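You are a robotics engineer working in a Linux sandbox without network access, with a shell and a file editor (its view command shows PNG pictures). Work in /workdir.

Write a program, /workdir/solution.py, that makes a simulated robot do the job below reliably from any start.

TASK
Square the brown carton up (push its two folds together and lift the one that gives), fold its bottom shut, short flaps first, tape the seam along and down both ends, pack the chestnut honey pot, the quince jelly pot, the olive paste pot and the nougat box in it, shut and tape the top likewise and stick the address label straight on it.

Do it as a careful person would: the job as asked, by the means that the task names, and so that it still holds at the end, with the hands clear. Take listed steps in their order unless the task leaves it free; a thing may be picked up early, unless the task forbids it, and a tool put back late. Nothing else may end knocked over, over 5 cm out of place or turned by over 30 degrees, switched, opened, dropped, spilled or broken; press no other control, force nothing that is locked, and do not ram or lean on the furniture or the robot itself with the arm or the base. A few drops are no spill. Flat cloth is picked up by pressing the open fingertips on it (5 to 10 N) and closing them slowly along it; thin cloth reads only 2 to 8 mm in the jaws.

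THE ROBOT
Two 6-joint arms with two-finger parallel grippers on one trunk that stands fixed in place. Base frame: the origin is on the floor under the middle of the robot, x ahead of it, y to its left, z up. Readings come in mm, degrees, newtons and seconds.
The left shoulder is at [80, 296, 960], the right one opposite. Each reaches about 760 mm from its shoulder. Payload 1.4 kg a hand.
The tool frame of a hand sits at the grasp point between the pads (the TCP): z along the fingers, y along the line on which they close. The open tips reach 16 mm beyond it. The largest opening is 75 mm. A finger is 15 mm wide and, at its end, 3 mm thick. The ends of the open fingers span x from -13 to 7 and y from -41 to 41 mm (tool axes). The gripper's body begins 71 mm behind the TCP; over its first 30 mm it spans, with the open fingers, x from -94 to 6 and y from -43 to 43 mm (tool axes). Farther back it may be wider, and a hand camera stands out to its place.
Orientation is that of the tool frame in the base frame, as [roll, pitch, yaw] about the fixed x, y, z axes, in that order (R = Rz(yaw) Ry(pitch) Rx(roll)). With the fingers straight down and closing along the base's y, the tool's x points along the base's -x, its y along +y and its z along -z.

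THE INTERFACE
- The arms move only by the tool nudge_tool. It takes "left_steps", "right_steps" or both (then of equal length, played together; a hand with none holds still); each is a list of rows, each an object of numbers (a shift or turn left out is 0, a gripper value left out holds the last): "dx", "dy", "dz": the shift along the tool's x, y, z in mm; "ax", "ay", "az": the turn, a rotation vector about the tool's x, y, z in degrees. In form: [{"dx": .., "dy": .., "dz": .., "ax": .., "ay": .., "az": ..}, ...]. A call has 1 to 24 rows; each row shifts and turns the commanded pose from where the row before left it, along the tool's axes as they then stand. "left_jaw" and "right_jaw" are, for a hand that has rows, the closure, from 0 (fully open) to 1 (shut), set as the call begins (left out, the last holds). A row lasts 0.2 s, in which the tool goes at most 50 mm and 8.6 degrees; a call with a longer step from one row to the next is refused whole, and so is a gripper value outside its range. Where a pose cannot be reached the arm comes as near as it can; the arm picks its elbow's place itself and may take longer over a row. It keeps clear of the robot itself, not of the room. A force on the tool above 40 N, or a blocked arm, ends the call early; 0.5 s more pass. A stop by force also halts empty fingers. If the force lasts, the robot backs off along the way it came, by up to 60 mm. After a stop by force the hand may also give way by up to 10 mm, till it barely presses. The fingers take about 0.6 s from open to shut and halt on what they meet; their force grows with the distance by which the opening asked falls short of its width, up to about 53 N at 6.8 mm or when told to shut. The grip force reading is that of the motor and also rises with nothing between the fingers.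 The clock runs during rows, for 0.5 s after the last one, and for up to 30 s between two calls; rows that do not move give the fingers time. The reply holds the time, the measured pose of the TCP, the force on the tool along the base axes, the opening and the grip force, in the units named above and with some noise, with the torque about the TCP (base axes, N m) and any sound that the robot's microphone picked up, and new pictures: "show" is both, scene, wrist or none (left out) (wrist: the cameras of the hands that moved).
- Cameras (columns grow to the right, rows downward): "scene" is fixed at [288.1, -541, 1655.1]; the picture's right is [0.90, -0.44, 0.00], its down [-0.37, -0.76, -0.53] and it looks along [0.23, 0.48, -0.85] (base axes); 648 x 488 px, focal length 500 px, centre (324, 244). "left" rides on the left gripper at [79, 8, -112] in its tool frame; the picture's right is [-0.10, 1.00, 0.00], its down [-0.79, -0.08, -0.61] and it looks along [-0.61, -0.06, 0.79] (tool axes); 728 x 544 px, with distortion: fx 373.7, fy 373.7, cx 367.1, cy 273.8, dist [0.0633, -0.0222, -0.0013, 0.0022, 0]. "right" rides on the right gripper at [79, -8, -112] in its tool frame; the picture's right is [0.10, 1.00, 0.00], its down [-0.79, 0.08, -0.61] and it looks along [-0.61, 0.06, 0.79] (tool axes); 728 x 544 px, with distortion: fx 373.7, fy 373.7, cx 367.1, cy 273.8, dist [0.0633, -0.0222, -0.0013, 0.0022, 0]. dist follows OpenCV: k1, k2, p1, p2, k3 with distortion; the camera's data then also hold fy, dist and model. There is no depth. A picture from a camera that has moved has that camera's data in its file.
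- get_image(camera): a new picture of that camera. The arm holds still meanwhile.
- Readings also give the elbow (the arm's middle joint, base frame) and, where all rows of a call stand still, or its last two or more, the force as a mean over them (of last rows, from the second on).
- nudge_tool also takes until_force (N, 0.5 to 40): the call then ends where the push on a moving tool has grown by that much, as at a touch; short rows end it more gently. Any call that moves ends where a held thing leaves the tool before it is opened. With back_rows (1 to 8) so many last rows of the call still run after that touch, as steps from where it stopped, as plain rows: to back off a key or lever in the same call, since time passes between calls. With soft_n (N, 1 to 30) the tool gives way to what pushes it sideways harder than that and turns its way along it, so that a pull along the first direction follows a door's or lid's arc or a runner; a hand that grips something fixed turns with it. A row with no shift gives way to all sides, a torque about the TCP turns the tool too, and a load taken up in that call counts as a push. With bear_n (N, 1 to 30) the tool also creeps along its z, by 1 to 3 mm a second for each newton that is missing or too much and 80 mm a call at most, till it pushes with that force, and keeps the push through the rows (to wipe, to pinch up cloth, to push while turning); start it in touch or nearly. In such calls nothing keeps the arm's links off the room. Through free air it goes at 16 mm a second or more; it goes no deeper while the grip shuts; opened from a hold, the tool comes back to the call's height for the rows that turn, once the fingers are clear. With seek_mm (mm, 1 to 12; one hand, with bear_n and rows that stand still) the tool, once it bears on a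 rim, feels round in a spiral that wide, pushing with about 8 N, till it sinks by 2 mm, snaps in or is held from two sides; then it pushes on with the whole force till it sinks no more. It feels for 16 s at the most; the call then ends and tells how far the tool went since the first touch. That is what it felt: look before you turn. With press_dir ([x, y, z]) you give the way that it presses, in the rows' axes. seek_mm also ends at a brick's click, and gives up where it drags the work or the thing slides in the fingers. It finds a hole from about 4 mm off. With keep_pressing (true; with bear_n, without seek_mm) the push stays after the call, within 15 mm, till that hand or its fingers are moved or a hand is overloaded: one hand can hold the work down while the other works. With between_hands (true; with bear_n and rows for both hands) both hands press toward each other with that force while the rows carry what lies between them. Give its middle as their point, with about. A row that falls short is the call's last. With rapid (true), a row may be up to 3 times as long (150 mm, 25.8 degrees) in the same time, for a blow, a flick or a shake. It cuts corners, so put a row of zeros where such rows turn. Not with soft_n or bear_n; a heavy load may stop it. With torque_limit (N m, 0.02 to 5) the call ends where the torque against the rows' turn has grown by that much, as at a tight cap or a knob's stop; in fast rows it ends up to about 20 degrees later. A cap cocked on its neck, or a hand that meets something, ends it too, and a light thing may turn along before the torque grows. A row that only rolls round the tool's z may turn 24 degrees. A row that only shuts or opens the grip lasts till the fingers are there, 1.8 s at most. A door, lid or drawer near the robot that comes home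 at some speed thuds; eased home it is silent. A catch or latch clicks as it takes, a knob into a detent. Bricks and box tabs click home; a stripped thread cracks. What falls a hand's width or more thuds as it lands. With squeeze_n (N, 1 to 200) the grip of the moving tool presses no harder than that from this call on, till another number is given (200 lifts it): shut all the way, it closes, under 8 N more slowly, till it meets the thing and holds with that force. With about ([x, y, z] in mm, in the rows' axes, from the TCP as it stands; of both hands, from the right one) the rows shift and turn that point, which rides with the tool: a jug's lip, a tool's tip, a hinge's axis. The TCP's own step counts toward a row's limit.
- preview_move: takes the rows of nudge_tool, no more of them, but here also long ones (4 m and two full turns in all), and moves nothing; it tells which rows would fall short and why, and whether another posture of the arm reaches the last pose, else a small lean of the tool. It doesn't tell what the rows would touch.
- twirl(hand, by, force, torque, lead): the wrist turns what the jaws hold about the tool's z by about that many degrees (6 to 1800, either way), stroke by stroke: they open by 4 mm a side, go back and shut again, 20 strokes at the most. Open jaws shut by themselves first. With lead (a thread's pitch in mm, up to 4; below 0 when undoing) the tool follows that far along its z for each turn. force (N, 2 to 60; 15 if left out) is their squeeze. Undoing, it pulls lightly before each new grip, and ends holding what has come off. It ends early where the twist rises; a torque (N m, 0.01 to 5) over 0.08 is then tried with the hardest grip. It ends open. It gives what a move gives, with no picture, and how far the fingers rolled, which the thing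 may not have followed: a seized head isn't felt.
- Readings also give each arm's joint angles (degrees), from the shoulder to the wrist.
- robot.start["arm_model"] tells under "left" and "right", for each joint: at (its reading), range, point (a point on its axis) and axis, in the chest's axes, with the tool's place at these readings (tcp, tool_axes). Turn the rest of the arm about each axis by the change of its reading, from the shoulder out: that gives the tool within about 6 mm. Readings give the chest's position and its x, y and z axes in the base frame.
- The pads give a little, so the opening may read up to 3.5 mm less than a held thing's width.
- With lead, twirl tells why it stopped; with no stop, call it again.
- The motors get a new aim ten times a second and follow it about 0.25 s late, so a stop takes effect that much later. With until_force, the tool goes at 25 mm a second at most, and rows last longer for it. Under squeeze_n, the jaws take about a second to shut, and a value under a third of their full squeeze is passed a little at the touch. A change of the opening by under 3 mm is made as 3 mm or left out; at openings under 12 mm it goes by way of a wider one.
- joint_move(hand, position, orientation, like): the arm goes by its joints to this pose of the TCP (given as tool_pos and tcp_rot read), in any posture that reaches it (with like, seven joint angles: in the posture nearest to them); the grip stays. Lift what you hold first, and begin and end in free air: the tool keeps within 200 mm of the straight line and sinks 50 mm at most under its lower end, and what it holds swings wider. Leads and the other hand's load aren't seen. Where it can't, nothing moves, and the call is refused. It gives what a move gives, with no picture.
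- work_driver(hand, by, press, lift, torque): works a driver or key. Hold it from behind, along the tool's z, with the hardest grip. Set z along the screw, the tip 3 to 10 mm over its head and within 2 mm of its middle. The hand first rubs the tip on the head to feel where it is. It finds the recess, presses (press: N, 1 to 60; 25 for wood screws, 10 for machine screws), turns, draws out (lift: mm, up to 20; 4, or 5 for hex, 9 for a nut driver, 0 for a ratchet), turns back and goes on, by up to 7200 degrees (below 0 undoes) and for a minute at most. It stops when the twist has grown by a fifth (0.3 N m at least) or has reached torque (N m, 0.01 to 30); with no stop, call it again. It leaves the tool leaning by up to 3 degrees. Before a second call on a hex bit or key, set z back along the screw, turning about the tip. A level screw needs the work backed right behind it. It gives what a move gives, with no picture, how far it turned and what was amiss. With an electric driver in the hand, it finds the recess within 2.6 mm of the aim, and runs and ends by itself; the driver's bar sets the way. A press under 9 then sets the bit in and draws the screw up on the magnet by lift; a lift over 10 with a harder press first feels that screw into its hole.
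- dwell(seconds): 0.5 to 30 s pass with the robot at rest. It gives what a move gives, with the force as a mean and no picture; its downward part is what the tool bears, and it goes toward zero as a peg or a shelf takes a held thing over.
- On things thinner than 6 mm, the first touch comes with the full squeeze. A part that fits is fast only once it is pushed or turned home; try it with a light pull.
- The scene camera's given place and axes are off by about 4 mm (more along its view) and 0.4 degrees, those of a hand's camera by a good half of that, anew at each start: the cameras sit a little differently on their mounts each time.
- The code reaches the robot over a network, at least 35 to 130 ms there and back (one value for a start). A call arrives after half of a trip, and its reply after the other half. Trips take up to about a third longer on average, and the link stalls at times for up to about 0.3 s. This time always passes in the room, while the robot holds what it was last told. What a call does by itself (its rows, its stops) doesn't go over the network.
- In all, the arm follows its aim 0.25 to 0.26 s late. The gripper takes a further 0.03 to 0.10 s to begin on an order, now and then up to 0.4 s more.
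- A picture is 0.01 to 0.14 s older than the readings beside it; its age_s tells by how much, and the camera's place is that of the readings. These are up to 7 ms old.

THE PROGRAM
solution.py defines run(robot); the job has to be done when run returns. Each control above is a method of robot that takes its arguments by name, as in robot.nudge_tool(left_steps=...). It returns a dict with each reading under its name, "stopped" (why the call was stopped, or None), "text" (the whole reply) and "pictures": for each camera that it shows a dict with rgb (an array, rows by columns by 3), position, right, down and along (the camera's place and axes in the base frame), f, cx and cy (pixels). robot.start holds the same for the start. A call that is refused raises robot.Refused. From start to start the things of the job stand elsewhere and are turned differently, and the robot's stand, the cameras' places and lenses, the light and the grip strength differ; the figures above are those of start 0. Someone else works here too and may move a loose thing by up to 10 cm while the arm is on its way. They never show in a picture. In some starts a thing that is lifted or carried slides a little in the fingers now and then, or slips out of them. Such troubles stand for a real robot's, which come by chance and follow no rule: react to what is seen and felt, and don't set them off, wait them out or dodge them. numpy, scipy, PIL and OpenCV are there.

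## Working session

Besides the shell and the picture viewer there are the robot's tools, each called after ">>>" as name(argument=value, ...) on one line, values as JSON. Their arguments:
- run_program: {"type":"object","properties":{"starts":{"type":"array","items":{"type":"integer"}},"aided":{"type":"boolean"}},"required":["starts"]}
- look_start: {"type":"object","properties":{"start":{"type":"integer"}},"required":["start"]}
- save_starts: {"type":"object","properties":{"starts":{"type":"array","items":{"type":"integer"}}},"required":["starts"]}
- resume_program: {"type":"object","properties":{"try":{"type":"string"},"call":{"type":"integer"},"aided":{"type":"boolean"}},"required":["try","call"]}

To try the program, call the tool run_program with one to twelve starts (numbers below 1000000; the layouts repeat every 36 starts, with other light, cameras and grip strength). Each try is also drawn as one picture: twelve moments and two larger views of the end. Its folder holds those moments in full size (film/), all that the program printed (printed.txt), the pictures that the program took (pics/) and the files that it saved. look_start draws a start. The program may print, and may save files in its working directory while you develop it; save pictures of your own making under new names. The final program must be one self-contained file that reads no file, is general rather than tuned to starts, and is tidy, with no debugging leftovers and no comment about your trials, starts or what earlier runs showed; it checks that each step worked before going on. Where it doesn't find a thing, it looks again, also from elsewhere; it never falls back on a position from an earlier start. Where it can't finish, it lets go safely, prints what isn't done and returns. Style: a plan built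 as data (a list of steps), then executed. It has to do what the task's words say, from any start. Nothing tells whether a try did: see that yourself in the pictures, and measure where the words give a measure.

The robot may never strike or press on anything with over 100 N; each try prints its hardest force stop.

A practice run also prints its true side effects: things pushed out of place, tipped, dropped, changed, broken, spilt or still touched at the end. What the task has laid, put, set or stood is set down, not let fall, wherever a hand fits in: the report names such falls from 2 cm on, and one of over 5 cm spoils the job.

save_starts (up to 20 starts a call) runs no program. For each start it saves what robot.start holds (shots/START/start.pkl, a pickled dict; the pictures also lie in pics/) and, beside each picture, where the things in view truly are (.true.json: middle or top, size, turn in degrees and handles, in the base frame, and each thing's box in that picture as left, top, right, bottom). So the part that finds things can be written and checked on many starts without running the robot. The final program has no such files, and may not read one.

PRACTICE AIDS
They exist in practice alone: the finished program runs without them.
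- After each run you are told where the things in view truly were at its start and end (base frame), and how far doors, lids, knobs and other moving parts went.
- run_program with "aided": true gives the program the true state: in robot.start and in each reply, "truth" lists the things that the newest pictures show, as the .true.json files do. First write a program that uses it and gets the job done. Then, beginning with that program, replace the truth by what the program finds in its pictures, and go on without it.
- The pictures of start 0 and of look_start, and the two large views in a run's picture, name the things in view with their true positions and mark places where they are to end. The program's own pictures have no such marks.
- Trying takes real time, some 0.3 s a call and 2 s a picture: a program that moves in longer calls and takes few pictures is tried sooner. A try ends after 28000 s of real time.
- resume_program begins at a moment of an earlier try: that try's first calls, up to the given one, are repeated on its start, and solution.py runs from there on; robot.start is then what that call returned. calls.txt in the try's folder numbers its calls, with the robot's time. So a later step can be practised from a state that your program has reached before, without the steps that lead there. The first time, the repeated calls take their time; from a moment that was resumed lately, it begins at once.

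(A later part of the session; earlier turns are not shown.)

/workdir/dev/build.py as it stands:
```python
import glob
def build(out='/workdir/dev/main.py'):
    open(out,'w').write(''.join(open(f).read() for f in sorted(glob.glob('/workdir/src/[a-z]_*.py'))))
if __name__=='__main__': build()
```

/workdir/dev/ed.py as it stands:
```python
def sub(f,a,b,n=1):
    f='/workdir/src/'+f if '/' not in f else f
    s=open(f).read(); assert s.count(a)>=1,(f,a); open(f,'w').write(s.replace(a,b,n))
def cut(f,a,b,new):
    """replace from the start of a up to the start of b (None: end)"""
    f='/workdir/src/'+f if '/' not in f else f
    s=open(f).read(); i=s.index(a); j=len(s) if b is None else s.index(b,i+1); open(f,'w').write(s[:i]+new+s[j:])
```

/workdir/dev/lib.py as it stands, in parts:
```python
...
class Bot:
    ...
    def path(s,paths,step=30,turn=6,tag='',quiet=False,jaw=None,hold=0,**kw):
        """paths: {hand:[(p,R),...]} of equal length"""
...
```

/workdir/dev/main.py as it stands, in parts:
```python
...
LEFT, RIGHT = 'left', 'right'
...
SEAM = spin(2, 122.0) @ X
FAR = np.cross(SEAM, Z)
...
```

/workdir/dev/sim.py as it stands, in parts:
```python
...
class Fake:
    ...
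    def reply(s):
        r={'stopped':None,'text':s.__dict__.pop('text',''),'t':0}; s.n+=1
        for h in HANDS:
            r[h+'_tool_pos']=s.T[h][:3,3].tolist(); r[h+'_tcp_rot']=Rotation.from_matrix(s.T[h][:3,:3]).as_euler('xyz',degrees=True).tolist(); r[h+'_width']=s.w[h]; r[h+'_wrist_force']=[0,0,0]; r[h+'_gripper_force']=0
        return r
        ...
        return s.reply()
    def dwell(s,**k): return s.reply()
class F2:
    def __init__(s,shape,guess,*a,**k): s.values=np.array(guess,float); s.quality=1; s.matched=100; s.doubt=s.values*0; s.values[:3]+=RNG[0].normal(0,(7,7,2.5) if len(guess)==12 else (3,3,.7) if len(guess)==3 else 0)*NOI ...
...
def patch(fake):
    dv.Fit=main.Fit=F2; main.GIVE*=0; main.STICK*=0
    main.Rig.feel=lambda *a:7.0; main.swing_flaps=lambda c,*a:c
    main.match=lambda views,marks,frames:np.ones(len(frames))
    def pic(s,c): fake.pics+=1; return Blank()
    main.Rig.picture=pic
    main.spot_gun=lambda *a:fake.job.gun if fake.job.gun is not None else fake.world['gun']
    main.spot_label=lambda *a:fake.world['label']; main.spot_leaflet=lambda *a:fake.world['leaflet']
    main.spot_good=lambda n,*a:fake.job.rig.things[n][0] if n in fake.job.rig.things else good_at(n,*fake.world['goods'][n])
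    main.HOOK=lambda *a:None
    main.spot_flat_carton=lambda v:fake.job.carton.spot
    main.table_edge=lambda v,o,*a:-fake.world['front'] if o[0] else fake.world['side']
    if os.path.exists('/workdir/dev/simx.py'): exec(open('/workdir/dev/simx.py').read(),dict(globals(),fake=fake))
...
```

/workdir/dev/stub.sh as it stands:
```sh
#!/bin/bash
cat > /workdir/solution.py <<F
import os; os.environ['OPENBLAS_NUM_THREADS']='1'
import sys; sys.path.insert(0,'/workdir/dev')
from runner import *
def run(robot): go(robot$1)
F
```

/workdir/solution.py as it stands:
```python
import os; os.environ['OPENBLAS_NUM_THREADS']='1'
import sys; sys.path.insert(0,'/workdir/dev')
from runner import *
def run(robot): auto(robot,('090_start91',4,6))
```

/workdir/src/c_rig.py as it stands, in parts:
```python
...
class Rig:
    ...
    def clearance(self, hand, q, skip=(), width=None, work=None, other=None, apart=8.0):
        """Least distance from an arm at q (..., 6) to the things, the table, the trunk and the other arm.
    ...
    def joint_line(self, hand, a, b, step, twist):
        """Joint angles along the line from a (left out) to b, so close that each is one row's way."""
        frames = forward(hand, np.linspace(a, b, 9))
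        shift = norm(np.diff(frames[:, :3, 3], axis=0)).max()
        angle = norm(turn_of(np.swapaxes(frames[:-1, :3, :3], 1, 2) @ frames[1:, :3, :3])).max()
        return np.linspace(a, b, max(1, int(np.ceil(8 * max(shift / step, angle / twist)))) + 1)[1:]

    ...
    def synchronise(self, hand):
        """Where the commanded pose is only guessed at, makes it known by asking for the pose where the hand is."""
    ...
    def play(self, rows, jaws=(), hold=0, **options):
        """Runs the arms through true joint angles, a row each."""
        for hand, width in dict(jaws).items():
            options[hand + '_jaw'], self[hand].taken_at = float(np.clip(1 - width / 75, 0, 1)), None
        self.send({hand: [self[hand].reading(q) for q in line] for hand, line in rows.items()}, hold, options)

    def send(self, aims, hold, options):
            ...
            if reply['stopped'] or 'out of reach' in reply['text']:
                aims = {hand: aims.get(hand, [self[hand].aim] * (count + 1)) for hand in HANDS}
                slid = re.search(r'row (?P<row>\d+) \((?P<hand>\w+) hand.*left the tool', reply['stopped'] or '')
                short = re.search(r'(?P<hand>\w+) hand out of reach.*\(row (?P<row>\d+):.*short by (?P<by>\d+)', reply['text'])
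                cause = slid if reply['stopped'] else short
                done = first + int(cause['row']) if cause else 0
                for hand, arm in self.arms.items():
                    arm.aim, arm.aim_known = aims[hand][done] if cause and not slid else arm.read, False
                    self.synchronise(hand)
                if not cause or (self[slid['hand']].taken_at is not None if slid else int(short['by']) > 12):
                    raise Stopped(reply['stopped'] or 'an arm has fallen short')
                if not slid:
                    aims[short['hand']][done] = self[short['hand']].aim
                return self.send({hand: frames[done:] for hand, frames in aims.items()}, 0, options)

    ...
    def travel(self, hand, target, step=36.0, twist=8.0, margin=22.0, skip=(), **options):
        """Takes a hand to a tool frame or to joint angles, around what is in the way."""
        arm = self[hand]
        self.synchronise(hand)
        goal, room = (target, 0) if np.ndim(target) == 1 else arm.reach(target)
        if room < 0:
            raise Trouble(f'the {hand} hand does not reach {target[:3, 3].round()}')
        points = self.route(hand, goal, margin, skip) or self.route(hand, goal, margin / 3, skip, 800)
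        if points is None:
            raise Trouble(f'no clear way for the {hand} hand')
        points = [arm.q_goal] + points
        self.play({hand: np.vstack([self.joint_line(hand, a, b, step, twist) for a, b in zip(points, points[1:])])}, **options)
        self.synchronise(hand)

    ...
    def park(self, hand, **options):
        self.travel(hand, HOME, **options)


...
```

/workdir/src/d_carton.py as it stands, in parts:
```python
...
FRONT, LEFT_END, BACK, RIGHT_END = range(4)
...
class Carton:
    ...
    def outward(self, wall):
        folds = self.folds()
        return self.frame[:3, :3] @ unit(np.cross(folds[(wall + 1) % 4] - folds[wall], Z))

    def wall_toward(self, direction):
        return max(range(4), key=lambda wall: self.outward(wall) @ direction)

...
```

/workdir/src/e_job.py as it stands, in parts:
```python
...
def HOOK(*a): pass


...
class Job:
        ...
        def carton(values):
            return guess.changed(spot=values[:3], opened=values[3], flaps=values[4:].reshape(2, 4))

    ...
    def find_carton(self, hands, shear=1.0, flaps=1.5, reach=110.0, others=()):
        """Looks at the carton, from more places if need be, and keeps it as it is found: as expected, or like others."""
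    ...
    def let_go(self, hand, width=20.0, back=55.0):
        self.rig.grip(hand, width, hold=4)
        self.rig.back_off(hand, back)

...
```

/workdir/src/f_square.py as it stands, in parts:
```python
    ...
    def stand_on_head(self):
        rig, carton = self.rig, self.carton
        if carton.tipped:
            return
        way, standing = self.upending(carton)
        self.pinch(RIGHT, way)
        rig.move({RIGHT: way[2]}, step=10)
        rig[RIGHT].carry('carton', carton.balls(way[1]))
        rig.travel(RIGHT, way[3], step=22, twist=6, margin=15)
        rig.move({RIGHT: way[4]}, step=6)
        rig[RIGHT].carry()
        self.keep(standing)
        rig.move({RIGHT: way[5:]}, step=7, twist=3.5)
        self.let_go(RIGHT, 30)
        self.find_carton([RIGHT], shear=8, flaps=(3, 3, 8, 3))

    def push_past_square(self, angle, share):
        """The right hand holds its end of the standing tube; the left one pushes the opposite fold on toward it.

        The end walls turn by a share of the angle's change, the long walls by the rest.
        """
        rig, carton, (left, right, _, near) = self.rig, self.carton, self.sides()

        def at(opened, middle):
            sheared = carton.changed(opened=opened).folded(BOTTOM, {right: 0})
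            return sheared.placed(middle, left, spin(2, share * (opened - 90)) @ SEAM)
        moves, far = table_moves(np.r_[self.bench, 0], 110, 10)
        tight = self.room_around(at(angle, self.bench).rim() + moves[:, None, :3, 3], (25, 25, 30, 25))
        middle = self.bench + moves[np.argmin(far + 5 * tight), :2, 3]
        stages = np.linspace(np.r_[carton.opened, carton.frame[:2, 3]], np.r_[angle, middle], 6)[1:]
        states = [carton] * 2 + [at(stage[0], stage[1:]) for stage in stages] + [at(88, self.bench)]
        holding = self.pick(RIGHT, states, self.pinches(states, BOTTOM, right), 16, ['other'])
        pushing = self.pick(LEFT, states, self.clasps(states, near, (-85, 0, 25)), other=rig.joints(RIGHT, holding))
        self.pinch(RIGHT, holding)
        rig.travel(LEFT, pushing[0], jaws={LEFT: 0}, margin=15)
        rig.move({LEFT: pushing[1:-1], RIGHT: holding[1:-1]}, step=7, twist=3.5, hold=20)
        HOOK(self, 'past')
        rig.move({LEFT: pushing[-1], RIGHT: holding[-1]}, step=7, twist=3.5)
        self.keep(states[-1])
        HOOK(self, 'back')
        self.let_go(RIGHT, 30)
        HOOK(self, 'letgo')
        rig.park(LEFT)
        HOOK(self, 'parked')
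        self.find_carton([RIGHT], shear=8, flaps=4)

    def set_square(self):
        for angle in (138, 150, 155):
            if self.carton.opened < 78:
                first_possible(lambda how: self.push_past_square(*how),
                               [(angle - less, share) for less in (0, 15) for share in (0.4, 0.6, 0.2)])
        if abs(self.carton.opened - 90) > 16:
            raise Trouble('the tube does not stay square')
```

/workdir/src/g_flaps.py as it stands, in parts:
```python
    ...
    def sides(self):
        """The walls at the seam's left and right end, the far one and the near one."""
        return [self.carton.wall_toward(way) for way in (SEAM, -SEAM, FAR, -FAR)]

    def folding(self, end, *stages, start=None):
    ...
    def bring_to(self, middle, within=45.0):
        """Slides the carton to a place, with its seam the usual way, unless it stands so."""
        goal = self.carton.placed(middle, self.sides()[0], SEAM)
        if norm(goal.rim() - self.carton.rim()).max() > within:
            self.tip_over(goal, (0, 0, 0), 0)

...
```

```bash
cd /workdir; grep -n "wall_toward" src/*.py | cut -c1-150; cat > /tmp/e.py <<'E'
import sys; sys.path.insert(0,'/workdir/dev')
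from ed import *
sub('d_carton.py','''    def wall_toward(self, direction):
        return max(range(4), key''','''    def wall_toward(self, direction, walls=(LEFT_END, RIGHT_END)):
        return max(walls, key''')
sub('g_flaps.py','''        return [self.carton.wall_toward(way) for way in (SEAM, -SEAM, FAR, -FAR)]
''','''        left = self.carton.wall_toward(SEAM)
        far = self.carton.wall_toward(np.cross(self.carton.outward(left), Z), (FRONT, BACK))
        return left, (left + 2) % 4, far, (far + 2) % 4
''')
sub('f_square.py','''        HOOK(self, 'back')
        self.let_go(RIGHT, 30)
        HOOK(self, 'letgo')
        rig.park(LEFT)
        HOOK(self, 'parked')
        self.find_carton([RIGHT], shear=8, flaps=4)
''','''        self.let_go(RIGHT, 30)
        self.find_carton([RIGHT], shear=8, flaps=4)
        rig.park(LEFT)
''')
sub('f_square.py','''            if self.carton.opened < 78:
''','''            if self.carton.opened < 78:
                self.bring_to(self.bench, 130)
''')
cut('c_rig.py','''        points = [arm.q_goal] + points
''','''        self.synchronise(hand)

    def settle''','''        rows = []
        for a, b in zip([arm.q_goal] + points, points):
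            line = self.joint_line(hand, a, b, step / 3, twist / 3)
            rows += list(line[(self.clearance(hand, line, skip) < 22) | (np.arange(len(line))[::-1] % 3 == 0)])
        self.play({hand: rows}, **options)
''')
sub('c_rig.py','around what is in the way."""','around what is in the way; slowly where it passes close."""')
E
python /tmp/e.py; python dev/build.py; cat src/j_label.py; grep -h -B1 "^== 4" runs/090*/log.txt | grep end | cut -c1-100;  grep -h -B2 "^== 4" runs/090*/log.txt | grep fit | cut -c1-60; cat dev/simx.py; sed -n '46,200p' dev/sim.py | cut -c1-200
```

```text
src/d_carton.py:67:    def wall_toward(self, direction):
src/e_job.py:36:    along = carton.outward(carton.wall_toward(SEAM))
src/g_flaps.py:6:        return [self.carton.wall_toward(way) for way in (SEAM, -SEAM, FAR, -FAR)]

    # ---- the label

    def keep_label(self, frame):
        self.label = frame
        self.rig.things.update(feeder=[box.moved(frame) for box in FEEDER], label=[LABEL.moved(frame)])

    def label_way(self, carton, need=4.0, count=6000):
        """How the left hand draws the label off and lays it on the carton: its way, its grip and the label's place."""
        rig, random = self.rig, self.rig.random
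        dip, swing, flip = random.uniform(0, 18, count), random.uniform(-50, 50, count), random.choice([-1, 1], count)
        grips = by_tip(15 * X, spin(1, dip) @ spin(2, swing) @ axes(np.tile(X, (count, 1)), y=np.outer(flip, Z)))
        goals = seam_of(carton) @ pose(171 * X + np.outer(random.choice([-33, 33], count), Y), spin(2, 180))
        laying = [pose((x, 0, height), spin(1, 36)) @ pose(-15 * X)
                  for x, height in ((50, 105), (50, 75), (36, 60), (27, 45), (22, 30), (20, 17))]
        drawing = [pose((x, 0, height)) for x, height in ((-40, 0), (0, 0), (-25, 8), (-45, 70))]
        ways = np.stack([self.label @ move @ grips for move in drawing] + [goals @ move @ grips for move in laying], 1)
        k = rig.choose(LEFT, ways, dip + 0.3 * np.abs(swing), ['feeder', 'label', 'carton'], 14,
                       carton.boxes() + rig.things['feeder'], need=need)
        print('label', rig.chosen, dip[k].round(), swing[k].round())
        return ways[k], grips[k], goals[k]

    def clear_feeder(self):
        """Looks at the label, and slides the carton away from it if the hand has no room between them."""
        rig = self.rig
        rig.park(RIGHT)
        self.views = [view for sight in (vec(.5, 0, -1), vec(1, -.3, -.6))
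                      if (view := rig.look(LEFT, place(self.label, 40 * X), self.label[:3, :3] @ sight, 250))]
        self.keep_label(self.search('label', spot_label))
        middles = [self.stand_near(self.bench + (-10, -by), (620, 440)) for by in (60, 110)]
        states = [self.carton] + [self.carton.placed(middle, self.sides()[0], SEAM) for middle in middles]

        def tried(state):
            self.label_way(state, 4 if state is states[-1] else 11)
            return state
        self.bring_to(first_possible(tried, states).frame[:2, 3])
        rig.park(RIGHT)

    def stick_label(self):
        """The left hand draws the label off its feeder and lays it on a top flap; the right one presses it on."""
        rig, count = self.rig, 4000
        self.clear_feeder()
        way, grip, goal = self.label_way(self.carton)
        self.grasp(LEFT, way[0], way[1], 24, 30)
        rig.move({LEFT: way[2:4]}, step=5)
        rig[LEFT].carry('label', block((40, 115), (-38, 38), (-40, 0), inverse(grip)).balls(20))
        rig.travel(LEFT, way[4], step=25, twist=6)
        rig[LEFT].carry()
        self.label, rig.things['label'] = goal, []
        rig.guide(LEFT, TIP)
        for frame in way[4:]:
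            rig.glide({LEFT: frame})
        rotation, lean = self.leaning(count)
        dabs = np.stack([touching(place(goal, (x, 0, 0)), Z, rotation) for x in (62, 96, 19)], 1)
        later = rig.joints(LEFT, np.array([way[-1], shifted(way[-1], -50 * goal[:3, 0]), rig[LEFT].forward(HOME)]))
        dabs = dabs[rig.choose(RIGHT, dabs, lean, ['carton'], 0, self.carton.boxes(), other=later)]
        rig.travel(RIGHT, shifted(dabs[0], 40 * Z), jaws={RIGHT: 0}, margin=15)
        self.press(RIGHT, [shifted(dabs[0], 20 * Z), dabs[0]], 9)
        rig.grip(LEFT, 10, hold=5)
        rig.glide({LEFT: shifted(way[-1], -50 * goal[:3, 0])}, step=4)
        rig.park(LEFT)
        for dab in dabs[1:]:
            self.lift_off(RIGHT, 20)
            self.press(RIGHT, [shifted(dab, 20 * Z), dab], 9)
        self.lift_off(RIGHT)

    def check_label(self):
        rig = self.rig
        views = [view for sight in (-Z, vec(.5, 0, -1)) if (view := rig.look(RIGHT, place(self.label, 57 * X), sight, 260))]
        HOOK(self, 'taped', views, self.label)
        guess = [*self.label[:2, 3], yaw_of(self.label[:3, 0]), self.label[2, 3]]
        fit = Fit(label_shape, guess, (10, 10, 6, 2), views, 36, gap=7)
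        print('label seen', round(fit.quality, 2), fit.values - guess)
        if fit.quality < 0.6 or abs(fit.values[2] - guess[2]) > 10:
            raise Trouble('the label is not seen to lie straight on the carton')

    def clear_hands(self):
        for hand in HANDS:
            self.rig.park(hand)
   [end] #179 bB-14 fB0 lB0 rB-1 C[533,-85,851] y128 t90 lw61 bT1 rT1
   [end] #190 bB-12 fB0 lB-1 rB-2 C[544,-86,851] y128 t90 lw64 bT1 fT1 lT-1 rT1
   [end] #212 bB-16 fB1 lB-0 rB-1 C[492,-120,851] y128 t90 lw61 bT-0 lT9
   [end] #156 bB-17 fB0 lB-0 rB-1 C[495,-121,851] y129 t90 lw56 bT0 lT0
   [end] #265 bB-17 fB-0 lB-0 rB-1 C[485,-104,851] y127 t90 lw58 bT1 lT0 rT0
   [end] #194 bB-16 fB-0 lB0 rB-1 C[491,-104,851] y130 t90 lw58 bT-0 lT1 rT1
   [end] #276 bB-14 fB-0 lB1 rB-1 C[480,-137,851] y128 t90 lw62 bT0 rT1
   [end] #284 bB-16 fB-0 lB-0 rB-1 C[476,-148,851] y129 t90 lw58 bT-0 rT1
   #178 v2 fit [ 479.8 -138.7 -142.9] o59 B[ -1   4 -14  -4]
   #189 v2 fit [ 483.4 -135.9 -142.2] o64 B[  0  -1 -10  -1]
   #211 v2 fit [ 435.3 -161.4 -142.1] o62 B[  2   0 -16  -1]
   #155 v2 fit [ 439.1 -163.9 -141.2] o55 B[ -1   1 -15  -2]
   #264 v2 fit [ 426.2 -148.8 -143.1] o58 B[  0   0 -16  -1]
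   #193 v2 fit [ 440.7 -156.8 -140.6] o58 B[  0   0 -14  -1]
   #275 v2 fit [ 421.5 -175.1 -141.2] o62 B[  0   1 -15  -1]
   #283 v2 fit [ 419.4 -196.  -140.6] o58 B[ 0  0 -3 -2] T[ 
    RNG[0]=np.random.default_rng(s)
    fake=Fake(pickle.load(open(f'/workdir/shots/{s%36}/start.pkl','rb'))); fake.world=WORLDS[s%36]; patch(fake); job=fake.job=Job(fake); rig=job.rig; rig.random=np.random.default_rng(s)
    fake.T={h:rig[h].aim for h in HANDS}; fake.w={h:75 for h in HANDS}
    rig.things['unknown']=[block((170,1000),(-800,600),(TABLE,TABLE+85)),block((640,1000),(-600,200),(TABLE,1050))]
    for h in HANDS: rig[h].calibrate(rig.random.normal(0,1,17)*ARM_SPREAD*.7); rig.park(h)
    job.keep(Carton(fake.world['spot'])); job.views=[Blank()]; return job
def one(s,plan=None,verbose=False):
    out=io.StringIO(); t=time.time(); msg='ok'
    with contextlib.redirect_stdout(sys.stdout if verbose else out):
        job=make(s); marks=[]
        for name,f,*a in (plan or PLAN[1:int(os.environ.get("UNTIL",99))]):
            print('>>',name,job.rig.robot.n,round(time.time()-t,1))
            try: job.attempt(f,*a)
            except Trouble as e:
                msg=f'{name}: {e} @'+'/'.join(x.name for x in traceback.extract_tb(e.__traceback__)[1:-1]); break
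    open(f'/tmp/sim_{s}.txt','w').write(out.getvalue()); rb=job.rig.robot; st=''
    for l in out.getvalue().split('\n'):
        if l.startswith('>>'): st=[k for k,p in enumerate(PLAN) if p[0] in l][0]
        if l.startswith('RETRY'): msg+=f' |{st}:'+l[6:].replace('the ','').replace(' hand has no room at','').replace('  ',' ')
    return f"{s} {msg} [{rb.n}c {rb.rows}r {rb.pics}p {time.time()-t:.0f}s aside{out.getvalue().count('aside')} b{job.bench.astype(int)} p{job.packing.astype(int)}]"
if __name__=='__main__':
    S=[int(a) for a in sys.argv[1:]] or range(36)
    if len(S)==1: print(one(S[0],verbose=True))
    else:
        with mp.Pool(2) as p:
            for r in p.imap(one,S): print(r,flush=True)cat: dev/simx.py: No such file or directory
```

```bash
cd /workdir; cat > /tmp/e.py <<'E'
import sys; sys.path.insert(0,'/workdir/dev')
from ed import *
sub('/workdir/dev/sim.py',"s.__dict__.pop('text','')","'heard: rip'*(s.job.rig[RIGHT].carried=='gun')")
sub('/workdir/dev/sim.py',"    def dwell(s,**k): return s.reply()","    def dwell(s,**k): return s.reply()\n    joint_move=dwell")
sub('/workdir/dev/sim.py',"main.swing_flaps=lambda c,*a:c","main.swing_flaps=lambda c,*a:c; main.likeliest_place=lambda v,c,*a:c")
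E
python /tmp/e.py; cd dev; OMP_NUM_THREADS=1 OPENBLAS_NUM_THREADS=1 timeout 570 python sim.py 6 10 19 24 30 35 13 1 42 46 55 60
```

```text
6 ok [697c 4993r 92p 43s aside2 b[ 400 -115] p[380 -55]]
10 ok [699c 4935r 92p 38s aside2 b[ 400 -120] p[370 -50]]
19 ok |7:right [ 380. -202. 1002.] [751c 5256r 99p 52s aside3 b[ 400 -145] p[360 -80]]
24 ok [681c 4960r 88p 47s aside2 b[ 395 -150] p[360 -90]]
30 ok [662c 4740r 88p 44s aside1 b[ 455 -110] p[455   0]]
35 ok [730c 5136r 96p 50s aside3 b[ 455 -110] p[455   0]]
13 ok [676c 4765r 90p 35s aside2 b[ 420 -120] p[380 -55]]
1 ok [681c 4798r 90p 40s aside2 b[ 420 -120] p[380 -55]]
42 ok [683c 4856r 90p 46s aside2 b[ 400 -115] p[380 -55]]
46 ok [696c 4921r 92p 40s aside2 b[ 400 -120] p[370 -50]]
55 ok [713c 5069r 92p 44s aside3 b[ 400 -145] p[360 -80]]
60 ok [682c 4886r 88p 42s aside2 b[ 395 -150] p[360 -90]]
```

```bash
cd /workdir; python dev/build.py; dev/stub.sh
```

```text
(no output)
```

>>> run_program(starts=[107,91,96,78,118,138], aided=true)

```text
start 107: the program ran to its end; ended at 1878 s after 1018 calls; force stops 0; side effects: none; picture: runs/092_start107/film.png
truly, at the start (base frame, mm): brown carton middle [469.0, -167.0, 722.0], turned -89.0 degrees; chestnut honey pot middle [572.0, 220.0, 753.0], turned 98.0 degrees; brown carton inside top [424.0, -168.0, 803.0], turned -89.0 degrees; quince jelly pot middle [439.0, 244.0, 753.0], turned -6.0 degrees; olive paste pot middle [424.0, 87.0, 753.0], turned -51.0 degrees; nougat box middle [511.0, 74.0, 755.0], turned -105.0 degrees; address label middle [691.0, 69.0, 795.0], turned -83.0 degrees; brown carton left bottom flap middle [380.0, -139.0, 728.0], turned to 0.0 degrees (shut 90.0, open 0.0); brown carton front bottom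 flap middle [377.0, -170.0, 722.0], turned to 0.0 degrees (shut 90.0, open 0.0); brown carton left wall middle [468.0, -137.0, 728.0], turned to 2.0 degrees (shut 90.0, open 0.0); brown carton back bottom flap middle [381.0, -329.0, 731.0], turned to 0.0 degrees (shut 90.0, open 0.0); brown carton left top flap middle [555.0, -135.0, 728.0], turned to 0.0 degrees (shut 90.0, open 0.0); brown carton front top flap middle [560.0, -165.0, 722.0], turned to 0.0 degrees (shut 90.0, open 0.0); brown carton right bottom flap middle [386.0, -359.0, 725.0], turned to -0.0 degrees (shut 90.0, open 0.0); brown carton back wall middle [473.0, -327.0, 731.0], turned to 178.0 degrees (shut 90.0, open 0.0); brown carton right wall middle [473.0, -357.0, 725.0], turned to 2.0 degrees (shut 90.0, open 0.0)
truly, at the end (base frame, mm): brown carton middle [387.0, -207.0, 772.0], turned 118.0 degrees; address label middle [431.0, -185.0, 825.0], turned -151.0 degrees; brown carton front top flap middle [423.0, -188.0, 823.0], turned to 90.3 degrees (shut 90.0, open 0.0); brown carton left top flap middle [491.0, -230.0, 819.0], turned to 90.0 degrees (shut 90.0, open 0.0); brown carton left wall middle [511.0, -265.0, 772.0], turned to 88.6 degrees (shut 90.0, open 0.0); brown carton back top flap middle [493.0, -145.0, 823.0], turned to 90.1 degrees (shut 90.0, open 0.0); brown carton front bottom flap middle [423.0, -188.0, 722.0], turned to 90.0 degrees (shut 90.0, open 0.0); brown carton back wall middle [529.0, -126.0, 772.0], turned to 91.4 degrees (shut 90.0, open 0.0); red tape gun middle [581.0, -516.0, 749.0], turned 22.0 degrees
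truly, parts that move: brown carton left bottom flap turns from 90 (shut) to 0 (open) degrees: 0 at the start, -0.7 to 100.3 on the way, 89.7 at the end; brown carton front bottom flap turns from 90 (shut) to 0 (open) degrees: 0 at the start, -2.7 to 90.3 on the way, 90 at the end; brown carton left wall turns from 90 (shut) to 0 (open) degrees: 2 at the start, 2 to 130.6 on the way, 88.6 at the end; brown carton back bottom flap turns from 90 (shut) to 0 (open) degrees: 0 at the start, -72.3 to 90.3 on the way, 90 at the end; brown carton left top flap turns from 90 (shut) to 0 (open) degrees: 0 at the start, -27.9 to 97.3 on the way, 90 at the end; brown carton front top flap turns from 90 (shut) to 0 (open) degrees: 0 at the start, -18.5 to 90.3 on the way, 90.3 at the end; brown carton right bottom flap turns from 90 (shut) to 0 (open) degrees: -0 at the start, -13.3 to 100.5 on the way, 89.7 at the end; brown carton back wall turns from 90 (shut) to 0 (open) degrees: 178 at the start, 49.4 to 178 on the way, 91.4 at the end
done 2645s cpu75

start 91: the program ran to its end; ended at 608 s after 339 calls; force stops 0; side effects: none; picture: runs/092_start91/film.png
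truly, at the start (base frame, mm): brown carton middle [398.0, -171.0, 722.0], turned -100.0 degrees; chestnut honey pot middle [221.0, 195.0, 753.0], turned 87.0 degrees; brown carton inside top [354.0, -164.0, 803.0], turned -100.0 degrees; quince jelly pot middle [351.0, 69.0, 753.0], turned 10.0 degrees; olive paste pot middle [232.0, -6.0, 753.0], turned 137.0 degrees; nougat box middle [356.0, 156.0, 755.0], turned -70.0 degrees; address label middle [489.0, 40.0, 795.0], turned -69.0 degrees; brown carton left bottom flap middle [317.0, -127.0, 728.0], turned to 0.0 degrees (shut 90.0, open 0.0); brown carton front bottom flap middle [308.0, -156.0, 722.0], turned to 0.0 degrees (shut 90.0, open 0.0); brown carton left wall middle [403.0, -142.0, 728.0], turned to 2.0 degrees (shut 90.0, open 0.0); brown carton back bottom flap middle [281.0, -314.0, 731.0], turned to 0.0 degrees (shut 90.0, open 0.0); brown carton back wall middle [371.0, -329.0, 731.0], turned to 178.0 degrees (shut 90.0, open 0.0); brown carton left top flap middle [489.0, -156.0, 728.0], turned to 0.0 degrees (shut 90.0, open 0.0); brown carton front top flap middle [488.0, -187.0, 722.0], turned to 0.0 degrees (shut 90.0, open 0.0); brown carton right bottom flap middle [280.0, -344.0, 725.0], turned to -0.0 degrees (shut 90.0, open 0.0); brown carton right wall middle [366.0, -359.0, 725.0], turned to 2.0 degrees (shut 90.0, open 0.0)
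truly, at the end (base frame, mm): brown carton middle [466.0, -131.0, 851.0], turned 128.0 degrees; chestnut honey pot middle [221.0, 195.0, 753.0], turned 87.0 degrees; quince jelly pot middle [435.0, 273.0, 753.0], turned 26.0 degrees; olive paste pot middle [350.0, 327.0, 753.0], turned 133.0 degrees; nougat box middle [356.0, 156.0, 755.0], turned -70.0 degrees; address label middle [501.0, 66.0, 795.0], turned -70.0 degrees; brown carton back bottom flap middle [302.0, -202.0, 940.0], turned to -22.0 degrees (shut 90.0, open 0.0); brown carton left bottom flap middle [458.0, -249.0, 939.0], turned to 1.2 degrees (shut 90.0, open 0.0); brown carton back wall middle [314.0, -192.0, 851.0], turned to 106.4 degrees (shut 90.0, open 0.0); brown carton left wall middle [458.0, -250.0, 851.0], turned to 73.6 degrees (shut 90.0, open 0.0); red tape gun middle [379.0, -525.0, 749.0], turned 17.0 degrees; brown carton back top flap middle [314.0, -192.0, 760.0], turned to 0.0 degrees (shut 90.0, open 0.0); brown carton right bottom flap middle [319.0, -67.0, 938.0], turned to -9.6 degrees (shut 90.0, open 0.0); brown carton front bottom flap middle [466.0, -131.0, 943.0], turned to -0.0 degrees (shut 90.0, open 0.0); brown carton left top flap middle [459.0, -251.0, 764.0], turned to -0.6 degrees (shut 90.0, open 0.0); brown carton front top flap middle [466.0, -131.0, 760.0], turned to 0.4 degrees (shut 90.0, open 0.0)
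truly, parts that move: brown carton left bottom flap turns from 90 (shut) to 0 (open) degrees: 0 at the start, 0 to 3.2 on the way, 1.2 at the end; brown carton front bottom flap turns from 90 (shut) to 0 (open) degrees: 0 at the start, -0.1 to 3.2 on the way, -0 at the end; brown carton left wall turns from 90 (shut) to 0 (open) degrees: 2 at the start, 2 to 79.6 on the way, 73.6 at the end; brown carton back bottom flap turns from 90 (shut) to 0 (open) degrees: 0 at the start, -80.5 to 0 on the way, -22 at the end; brown carton back wall turns from 90 (shut) to 0 (open) degrees: 178 at the start, 60.6 to 178 on the way, 106.4 at the end; brown carton left top flap turns from 90 (shut) to 0 (open) degrees: 0 at the start, -0.7 to 0 on the way, -0.6 at the end; brown carton front top flap turns from 90 (shut) to 0 (open) degrees: 0 at the start, 0 to 1.1 on the way, 0.4 at the end; brown carton right bottom flap turns from 90 (shut) to 0 (open) degrees: -0 at the start, -22.6 to 0.2 on the way, -9.6 at the end
5 push it on till it stays square: Trouble('no clear way for the left hand') @attempt 724s cpu67

start 96: the program ran to its end; ended at 997 s after 518 calls; force stops 0; side effects: none; picture: runs/092_start96/film.png
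truly, at the start (base frame, mm): brown carton middle [301.0, -122.0, 722.0], turned -98.0 degrees; chestnut honey pot middle [230.0, 46.0, 753.0], turned -109.0 degrees; brown carton inside top [257.0, -116.0, 803.0], turned -98.0 degrees; quince jelly pot middle [258.0, 206.0, 753.0], turned 69.0 degrees; olive paste pot middle [371.0, 58.0, 753.0], turned 168.0 degrees; nougat box middle [344.0, 169.0, 755.0], turned -174.0 degrees; address label middle [483.0, 36.0, 795.0], turned -103.0 degrees; brown carton left wall middle [305.0, -92.0, 728.0], turned to 2.0 degrees (shut 90.0, open 0.0); brown carton left top flap middle [392.0, -105.0, 728.0], turned to 0.0 degrees (shut 90.0, open 0.0); brown carton left bottom flap middle [219.0, -80.0, 728.0], turned to 0.0 degrees (shut 90.0, open 0.0); brown carton front top flap middle [392.0, -135.0, 722.0], turned to 0.0 degrees (shut 90.0, open 0.0); brown carton front bottom flap middle [211.0, -110.0, 722.0], turned to 0.0 degrees (shut 90.0, open 0.0); brown carton back wall middle [279.0, -281.0, 731.0], turned to 178.0 degrees (shut 90.0, open 0.0); brown carton back top flap middle [369.0, -293.0, 731.0], turned to 0.0 degrees (shut 90.0, open 0.0); brown carton back bottom flap middle [189.0, -268.0, 731.0], turned to 0.0 degrees (shut 90.0, open 0.0); brown carton right wall middle [275.0, -311.0, 725.0], turned to 2.0 degrees (shut 90.0, open 0.0)
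truly, at the end (base frame, mm): brown carton middle [341.0, -207.0, 772.0], turned 110.0 degrees; chestnut honey pot middle [230.0, 46.0, 753.0], turned -109.0 degrees; quince jelly pot middle [258.0, 206.0, 753.0], turned 69.0 degrees; olive paste pot middle [443.0, 309.0, 753.0], turned -15.0 degrees; nougat box middle [344.0, 169.0, 755.0], turned -174.0 degrees; address label middle [483.0, 36.0, 795.0], turned -104.0 degrees; brown carton front top flap middle [341.0, -206.0, 864.0], turned to 0.4 degrees (shut 90.0, open 0.0); brown carton left top flap middle [443.0, -248.0, 836.0], turned to 65.5 degrees (shut 90.0, open 0.0); brown carton left wall middle [456.0, -283.0, 772.0], turned to 90.0 degrees (shut 90.0, open 0.0); red tape gun middle [422.0, -581.0, 749.0], turned 23.0 degrees; brown carton back top flap middle [495.0, -150.0, 864.0], turned to -1.0 degrees (shut 90.0, open 0.0); brown carton back wall middle [494.0, -150.0, 772.0], turned to 90.0 degrees (shut 90.0, open 0.0); small sauce bottle middle [340.0, 729.0, 800.0], turned -90.0 degrees; small sauce bottle middle [440.0, 729.0, 800.0], turned -90.0 degrees
truly, parts that move: brown carton left wall turns from 90 (shut) to 0 (open) degrees: 2 at the start, 2 to 131.9 on the way, 90 at the end; brown carton left top flap turns from 90 (shut) to 0 (open) degrees: 0 at the start, 0 to 119.6 on the way, 65.5 at the end; brown carton left bottom flap turns from 90 (shut) to 0 (open) degrees: 0 at the start, -0.4 to 98.5 on the way, 89.8 at the end; brown carton front top flap turns from 90 (shut) to 0 (open) degrees: 0 at the start, -2 to 2.3 on the way, 0.4 at the end; brown carton front bottom flap turns from 90 (shut) to 0 (open) degrees: 0 at the start, -1.5 to 90.3 on the way, 90.1 at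 the end; brown carton back wall turns from 90 (shut) to 0 (open) degrees: 178 at the start, 48.1 to 178 on the way, 90 at the end; brown carton back top flap turns from 90 (shut) to 0 (open) degrees: 0 at the start, -2.9 to 2.7 on the way, -1 at the end; brown carton back bottom flap turns from 90 (shut) to 0 (open) degrees: 0 at the start, -74.4 to 90.3 on the way, 90.1 at the end
11 open its top out: Trouble('the left hand has no room at [ 419. -109.  922.]') @attempt 1346s cpu62

start 78: the program ran to its end; ended at 2552 s after 1827 calls; force stops 0; side effects: none; picture: runs/092_start78/film.png
truly, at the start (base frame, mm): brown carton middle [414.0, -73.0, 722.0], turned -83.0 degrees; chestnut honey pot middle [348.0, 302.0, 753.0], turned -97.0 degrees; brown carton inside top [370.0, -78.0, 803.0], turned -83.0 degrees; quince jelly pot middle [247.0, 133.0, 753.0], turned 16.0 degrees; olive paste pot middle [396.0, 142.0, 753.0], turned 68.0 degrees; nougat box middle [561.0, 283.0, 755.0], turned -69.0 degrees; address label middle [515.0, 150.0, 795.0], turned -111.0 degrees; brown carton left bottom flap middle [324.0, -53.0, 728.0], turned to 0.0 degrees (shut 90.0, open 0.0); brown carton front bottom flap middle [323.0, -83.0, 722.0], turned to 0.0 degrees (shut 90.0, open 0.0); brown carton left wall middle [411.0, -43.0, 728.0], turned to 2.0 degrees (shut 90.0, open 0.0); brown carton back bottom flap middle [342.0, -242.0, 731.0], turned to 0.0 degrees (shut 90.0, open 0.0); brown carton left top flap middle [497.0, -32.0, 728.0], turned to 0.0 degrees (shut 90.0, open 0.0); brown carton front top flap middle [505.0, -62.0, 722.0], turned to 0.0 degrees (shut 90.0, open 0.0); brown carton back wall middle [433.0, -231.0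, 731.0], turned to 178.0 degrees (shut 90.0, open 0.0); brown carton right bottom flap middle [349.0, -271.0, 725.0], turned to -0.0 degrees (shut 90.0, open 0.0); label feeder middle [540.0, 141.0, 757.0], turned -111.0 degrees
truly, at the end (base frame, mm): brown carton middle [333.0, -158.0, 772.0], turned 123.0 degrees; address label middle [426.0, -94.0, 826.0], turned -148.0 degrees; red tape gun middle [407.0, -452.0, 749.0], turned -1.0 degrees; brown carton front top flap middle [367.0, -136.0, 824.0], turned to 88.5 degrees (shut 90.0, open 0.0); brown carton left top flap middle [440.0, -174.0, 819.0], turned to 89.8 degrees (shut 90.0, open 0.0); brown carton left wall middle [462.0, -208.0, 772.0], turned to 90.0 degrees (shut 90.0, open 0.0); brown carton back top flap middle [437.0, -92.0, 823.0], turned to 90.1 degrees (shut 90.0, open 0.0); brown carton front bottom flap middle [367.0, -136.0, 722.0], turned to 90.0 degrees (shut 90.0, open 0.0); brown carton right top flap middle [364.0, -54.0, 819.0], turned to 89.8 degrees (shut 90.0, open 0.0)
truly, parts that move: brown carton left bottom flap turns from 90 (shut) to 0 (open) degrees: 0 at the start, -0.4 to 99.9 on the way, 89.7 at the end; brown carton front bottom flap turns from 90 (shut) to 0 (open) degrees: 0 at the start, -9.8 to 90.3 on the way, 90 at the end; brown carton left wall turns from 90 (shut) to 0 (open) degrees: 2 at the start, 2 to 132.7 on the way, 90 at the end; brown carton back bottom flap turns from 90 (shut) to 0 (open) degrees: 0 at the start, -73.4 to 90.3 on the way, 90 at the end; brown carton left top flap turns from 90 (shut) to 0 (open) degrees: 0 at the start, -28.1 to 98.9 on the way, 89.8 at the end; brown carton front top flap turns from 90 (shut) to 0 (open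) degrees: 0 at the start, -2.2 to 90.3 on the way, 88.5 at the end; brown carton back wall turns from 90 (shut) to 0 (open) degrees: 178 at the start, 47.3 to 178 on the way, 90 at the end; brown carton right bottom flap turns from 90 (shut) to 0 (open) degrees: -0 at the start, -14.1 to 95.8 on the way, 89.7 at the end
done 4360s cpu82

start 118: the program ran to its end; ended at 699 s after 403 calls; force stops 0; side effects: none; picture: runs/092_start118/film.png
truly, at the start (base frame, mm): brown carton middle [374.0, -22.0, 722.0], turned -91.0 degrees; chestnut honey pot middle [293.0, 144.0, 753.0], turned 111.0 degrees; brown carton inside top [329.0, -22.0, 803.0], turned -91.0 degrees; quince jelly pot middle [207.0, 88.0, 753.0], turned -74.0 degrees; olive paste pot middle [396.0, 371.0, 753.0], turned -18.0 degrees; nougat box middle [235.0, 240.0, 755.0], turned -56.0 degrees; address label middle [481.0, 178.0, 795.0], turned -78.0 degrees; brown carton left bottom flap middle [287.0, 9.0, 728.0], turned to 0.0 degrees (shut 90.0, open 0.0); brown carton front bottom flap middle [283.0, -21.0, 722.0], turned to 0.0 degrees (shut 90.0, open 0.0); brown carton left wall middle [375.0, 8.0, 728.0], turned to 2.0 degrees (shut 90.0, open 0.0); brown carton back bottom flap middle [280.0, -181.0, 731.0], turned to 0.0 degrees (shut 90.0, open 0.0); brown carton back wall middle [371.0, -182.0, 731.0], turned to 178.0 degrees (shut 90.0, open 0.0); brown carton right bottom flap middle [283.0, -211.0, 725.0], turned to -0.0 degrees (shut 90.0, open 0.0); label feeder middle [506.0, 184.0, 757.0], turned -78.0 degrees; brown carton left top flap middle [462.0, 6.0, 728.0], turned to 0.0 degrees (shut 90.0, open 0.0); brown carton right wall middle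 [370.0, -213.0, 725.0], turned to 2.0 degrees (shut 90.0, open 0.0)
truly, at the end (base frame, mm): brown carton middle [455.0, -30.0, 722.0], turned -95.0 degrees; chestnut honey pot middle [382.0, 479.0, 753.0], turned -64.0 degrees; brown carton inside top [410.0, -26.0, 804.0], turned -95.0 degrees; quince jelly pot middle [479.0, 437.0, 753.0], turned -117.0 degrees; olive paste pot middle [396.0, 371.0, 753.0], turned -18.0 degrees; nougat box middle [235.0, 240.0, 755.0], turned -56.0 degrees; address label middle [481.0, 178.0, 795.0], turned -78.0 degrees; red tape gun middle [388.0, -419.0, 749.0], turned 4.0 degrees; brown carton back bottom flap middle [354.0, -181.0, 750.0], turned to -25.6 degrees (shut 90.0, open 0.0); brown carton right bottom flap middle [351.0, -211.0, 726.0], turned to 1.2 degrees (shut 90.0, open 0.0); brown carton right wall middle [438.0, -219.0, 725.0], turned to 2.4 degrees (shut 90.0, open 0.0); brown carton back wall middle [441.0, -189.0, 732.0], turned to 177.6 degrees (shut 90.0, open 0.0); label feeder middle [506.0, 184.0, 757.0], turned -78.0 degrees; brown carton right top flap middle [525.0, -226.0, 726.0], turned to 1.0 degrees (shut 90.0, open 0.0); brown carton back top flap middle [532.0, -197.0, 733.0], turned to -0.9 degrees (shut 90.0, open 0.0)
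truly, parts that move: brown carton left bottom flap turns from 90 (shut) to 0 (open) degrees: 0 at the start, -1.2 to 0 on the way, -1.2 at the end; brown carton front bottom flap turns from 90 (shut) to 0 (open) degrees: 0 at the start, -0.2 to 1.9 on the way, -0 at the end; brown carton left wall turns from 90 (shut) to 0 (open) degrees: 2 at the start, 2 to 24.9 on the way, 2.4 at the end; brown carton back bottom flap turns from 90 (shut) to 0 (open) degrees: 0 at the start, -68.9 to 0 on the way, -25.6 at the end; brown carton back wall turns from 90 (shut) to 0 (open) degrees: 178 at the start, 155.1 to 178 on the way, 177.6 at the end; brown carton right bottom flap turns from 90 (shut) to 0 (open) degrees: -0 at the start, -0 to 1.4 on the way, 1.2 at the end; brown carton left top flap turns from 90 (shut) to 0 (open) degrees: 0 at the start, -1.3 to 0 on the way, -1 at the end; brown carton right wall turns from 90 (shut) to 0 (open) degrees: 2 at the start, 2 to 2.6 on the way, 2.4 at the end
3 square the carton up: Trouble('the carton has stayed flat') @attempt 793s cpu51

start 138: the program ran to its end; ended at 1547 s after 871 calls; force stops 0; side effects: none; picture: runs/092_start138/film.png
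truly, at the start (base frame, mm): brown carton middle [485.0, -49.0, 722.0], turned -76.0 degrees; chestnut honey pot middle [413.0, 235.0, 753.0], turned -85.0 degrees; brown carton inside top [442.0, -59.0, 803.0], turned -76.0 degrees; quince jelly pot middle [517.0, 216.0, 753.0], turned -144.0 degrees; olive paste pot middle [507.0, 300.0, 753.0], turned 178.0 degrees; nougat box middle [525.0, 130.0, 755.0], turned -158.0 degrees; address label middle [719.0, 159.0, 795.0], turned -113.0 degrees; brown carton left bottom flap middle [393.0, -40.0, 728.0], turned to 0.0 degrees (shut 90.0, open 0.0); brown carton front bottom flap middle [396.0, -71.0, 722.0], turned to 0.0 degrees (shut 90.0, open 0.0); brown carton left wall middle [478.0, -19.0, 728.0], turned to 2.0 degrees (shut 90.0, open 0.0); brown carton back bottom flap middle [434.0, -226.0, 731.0], turned to 0.0 degrees (shut 90.0, open 0.0); brown carton back wall middle [523.0, -204.0, 731.0], turned to 178.0 degrees (shut 90.0, open 0.0); brown carton left top flap middle [563.0, 1.0, 728.0], turned to 0.0 degrees (shut 90.0, open 0.0); brown carton front top flap middle [574.0, -27.0, 722.0], turned to 0.0 degrees (shut 90.0, open 0.0); brown carton back top flap middle [612.0, -182.0, 731.0], turned to 0.0 degrees (shut 90.0, open 0.0)
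truly, at the end (base frame, mm): brown carton middle [383.0, -153.0, 772.0], turned 121.0 degrees; address label middle [422.0, -126.0, 825.0], turned -148.0 degrees; brown carton front top flap middle [418.0, -132.0, 823.0], turned to 90.3 degrees (shut 90.0, open 0.0); brown carton left top flap middle [489.0, -170.0, 819.0], turned to 90.0 degrees (shut 90.0, open 0.0); brown carton left wall middle [511.0, -204.0, 772.0], turned to 88.7 degrees (shut 90.0, open 0.0); brown carton front bottom flap middle [418.0, -132.0, 722.0], turned to 90.0 degrees (shut 90.0, open 0.0); brown carton right top flap middle [416.0, -47.0, 819.0], turned to 90.0 degrees (shut 90.0, open 0.0); brown carton back top flap middle [487.0, -86.0, 823.0], turned to 90.2 degrees (shut 90.0, open 0.0)
truly, parts that move: brown carton left bottom flap turns from 90 (shut) to 0 (open) degrees: 0 at the start, -0.3 to 98.6 on the way, 89.7 at the end; brown carton front bottom flap turns from 90 (shut) to 0 (open) degrees: 0 at the start, -1.9 to 90.3 on the way, 90 at the end; brown carton left wall turns from 90 (shut) to 0 (open) degrees: 2 at the start, 2 to 131.1 on the way, 88.7 at the end; brown carton back bottom flap turns from 90 (shut) to 0 (open) degrees: 0 at the start, -63.9 to 90.3 on the way, 90 at the end; brown carton back wall turns from 90 (shut) to 0 (open) degrees: 178 at the start, 48.9 to 178 on the way, 91.3 at the end; brown carton left top flap turns from 90 (shut) to 0 (open) degrees: 0 at the start, -27.7 to 99.7 on the way, 90 at the end; brown carton front top flap turns from 90 (shut) to 0 (open) degrees: 0 at the start, -0.5 to 90.3 on the way, 90.3 at the end; brown carton back top flap turns from 90 (shut) to 0 (open) degrees: 0 at the start, -4.2 to 90.3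 on the way, 90.2 at the end
done 2286s cpu53
```

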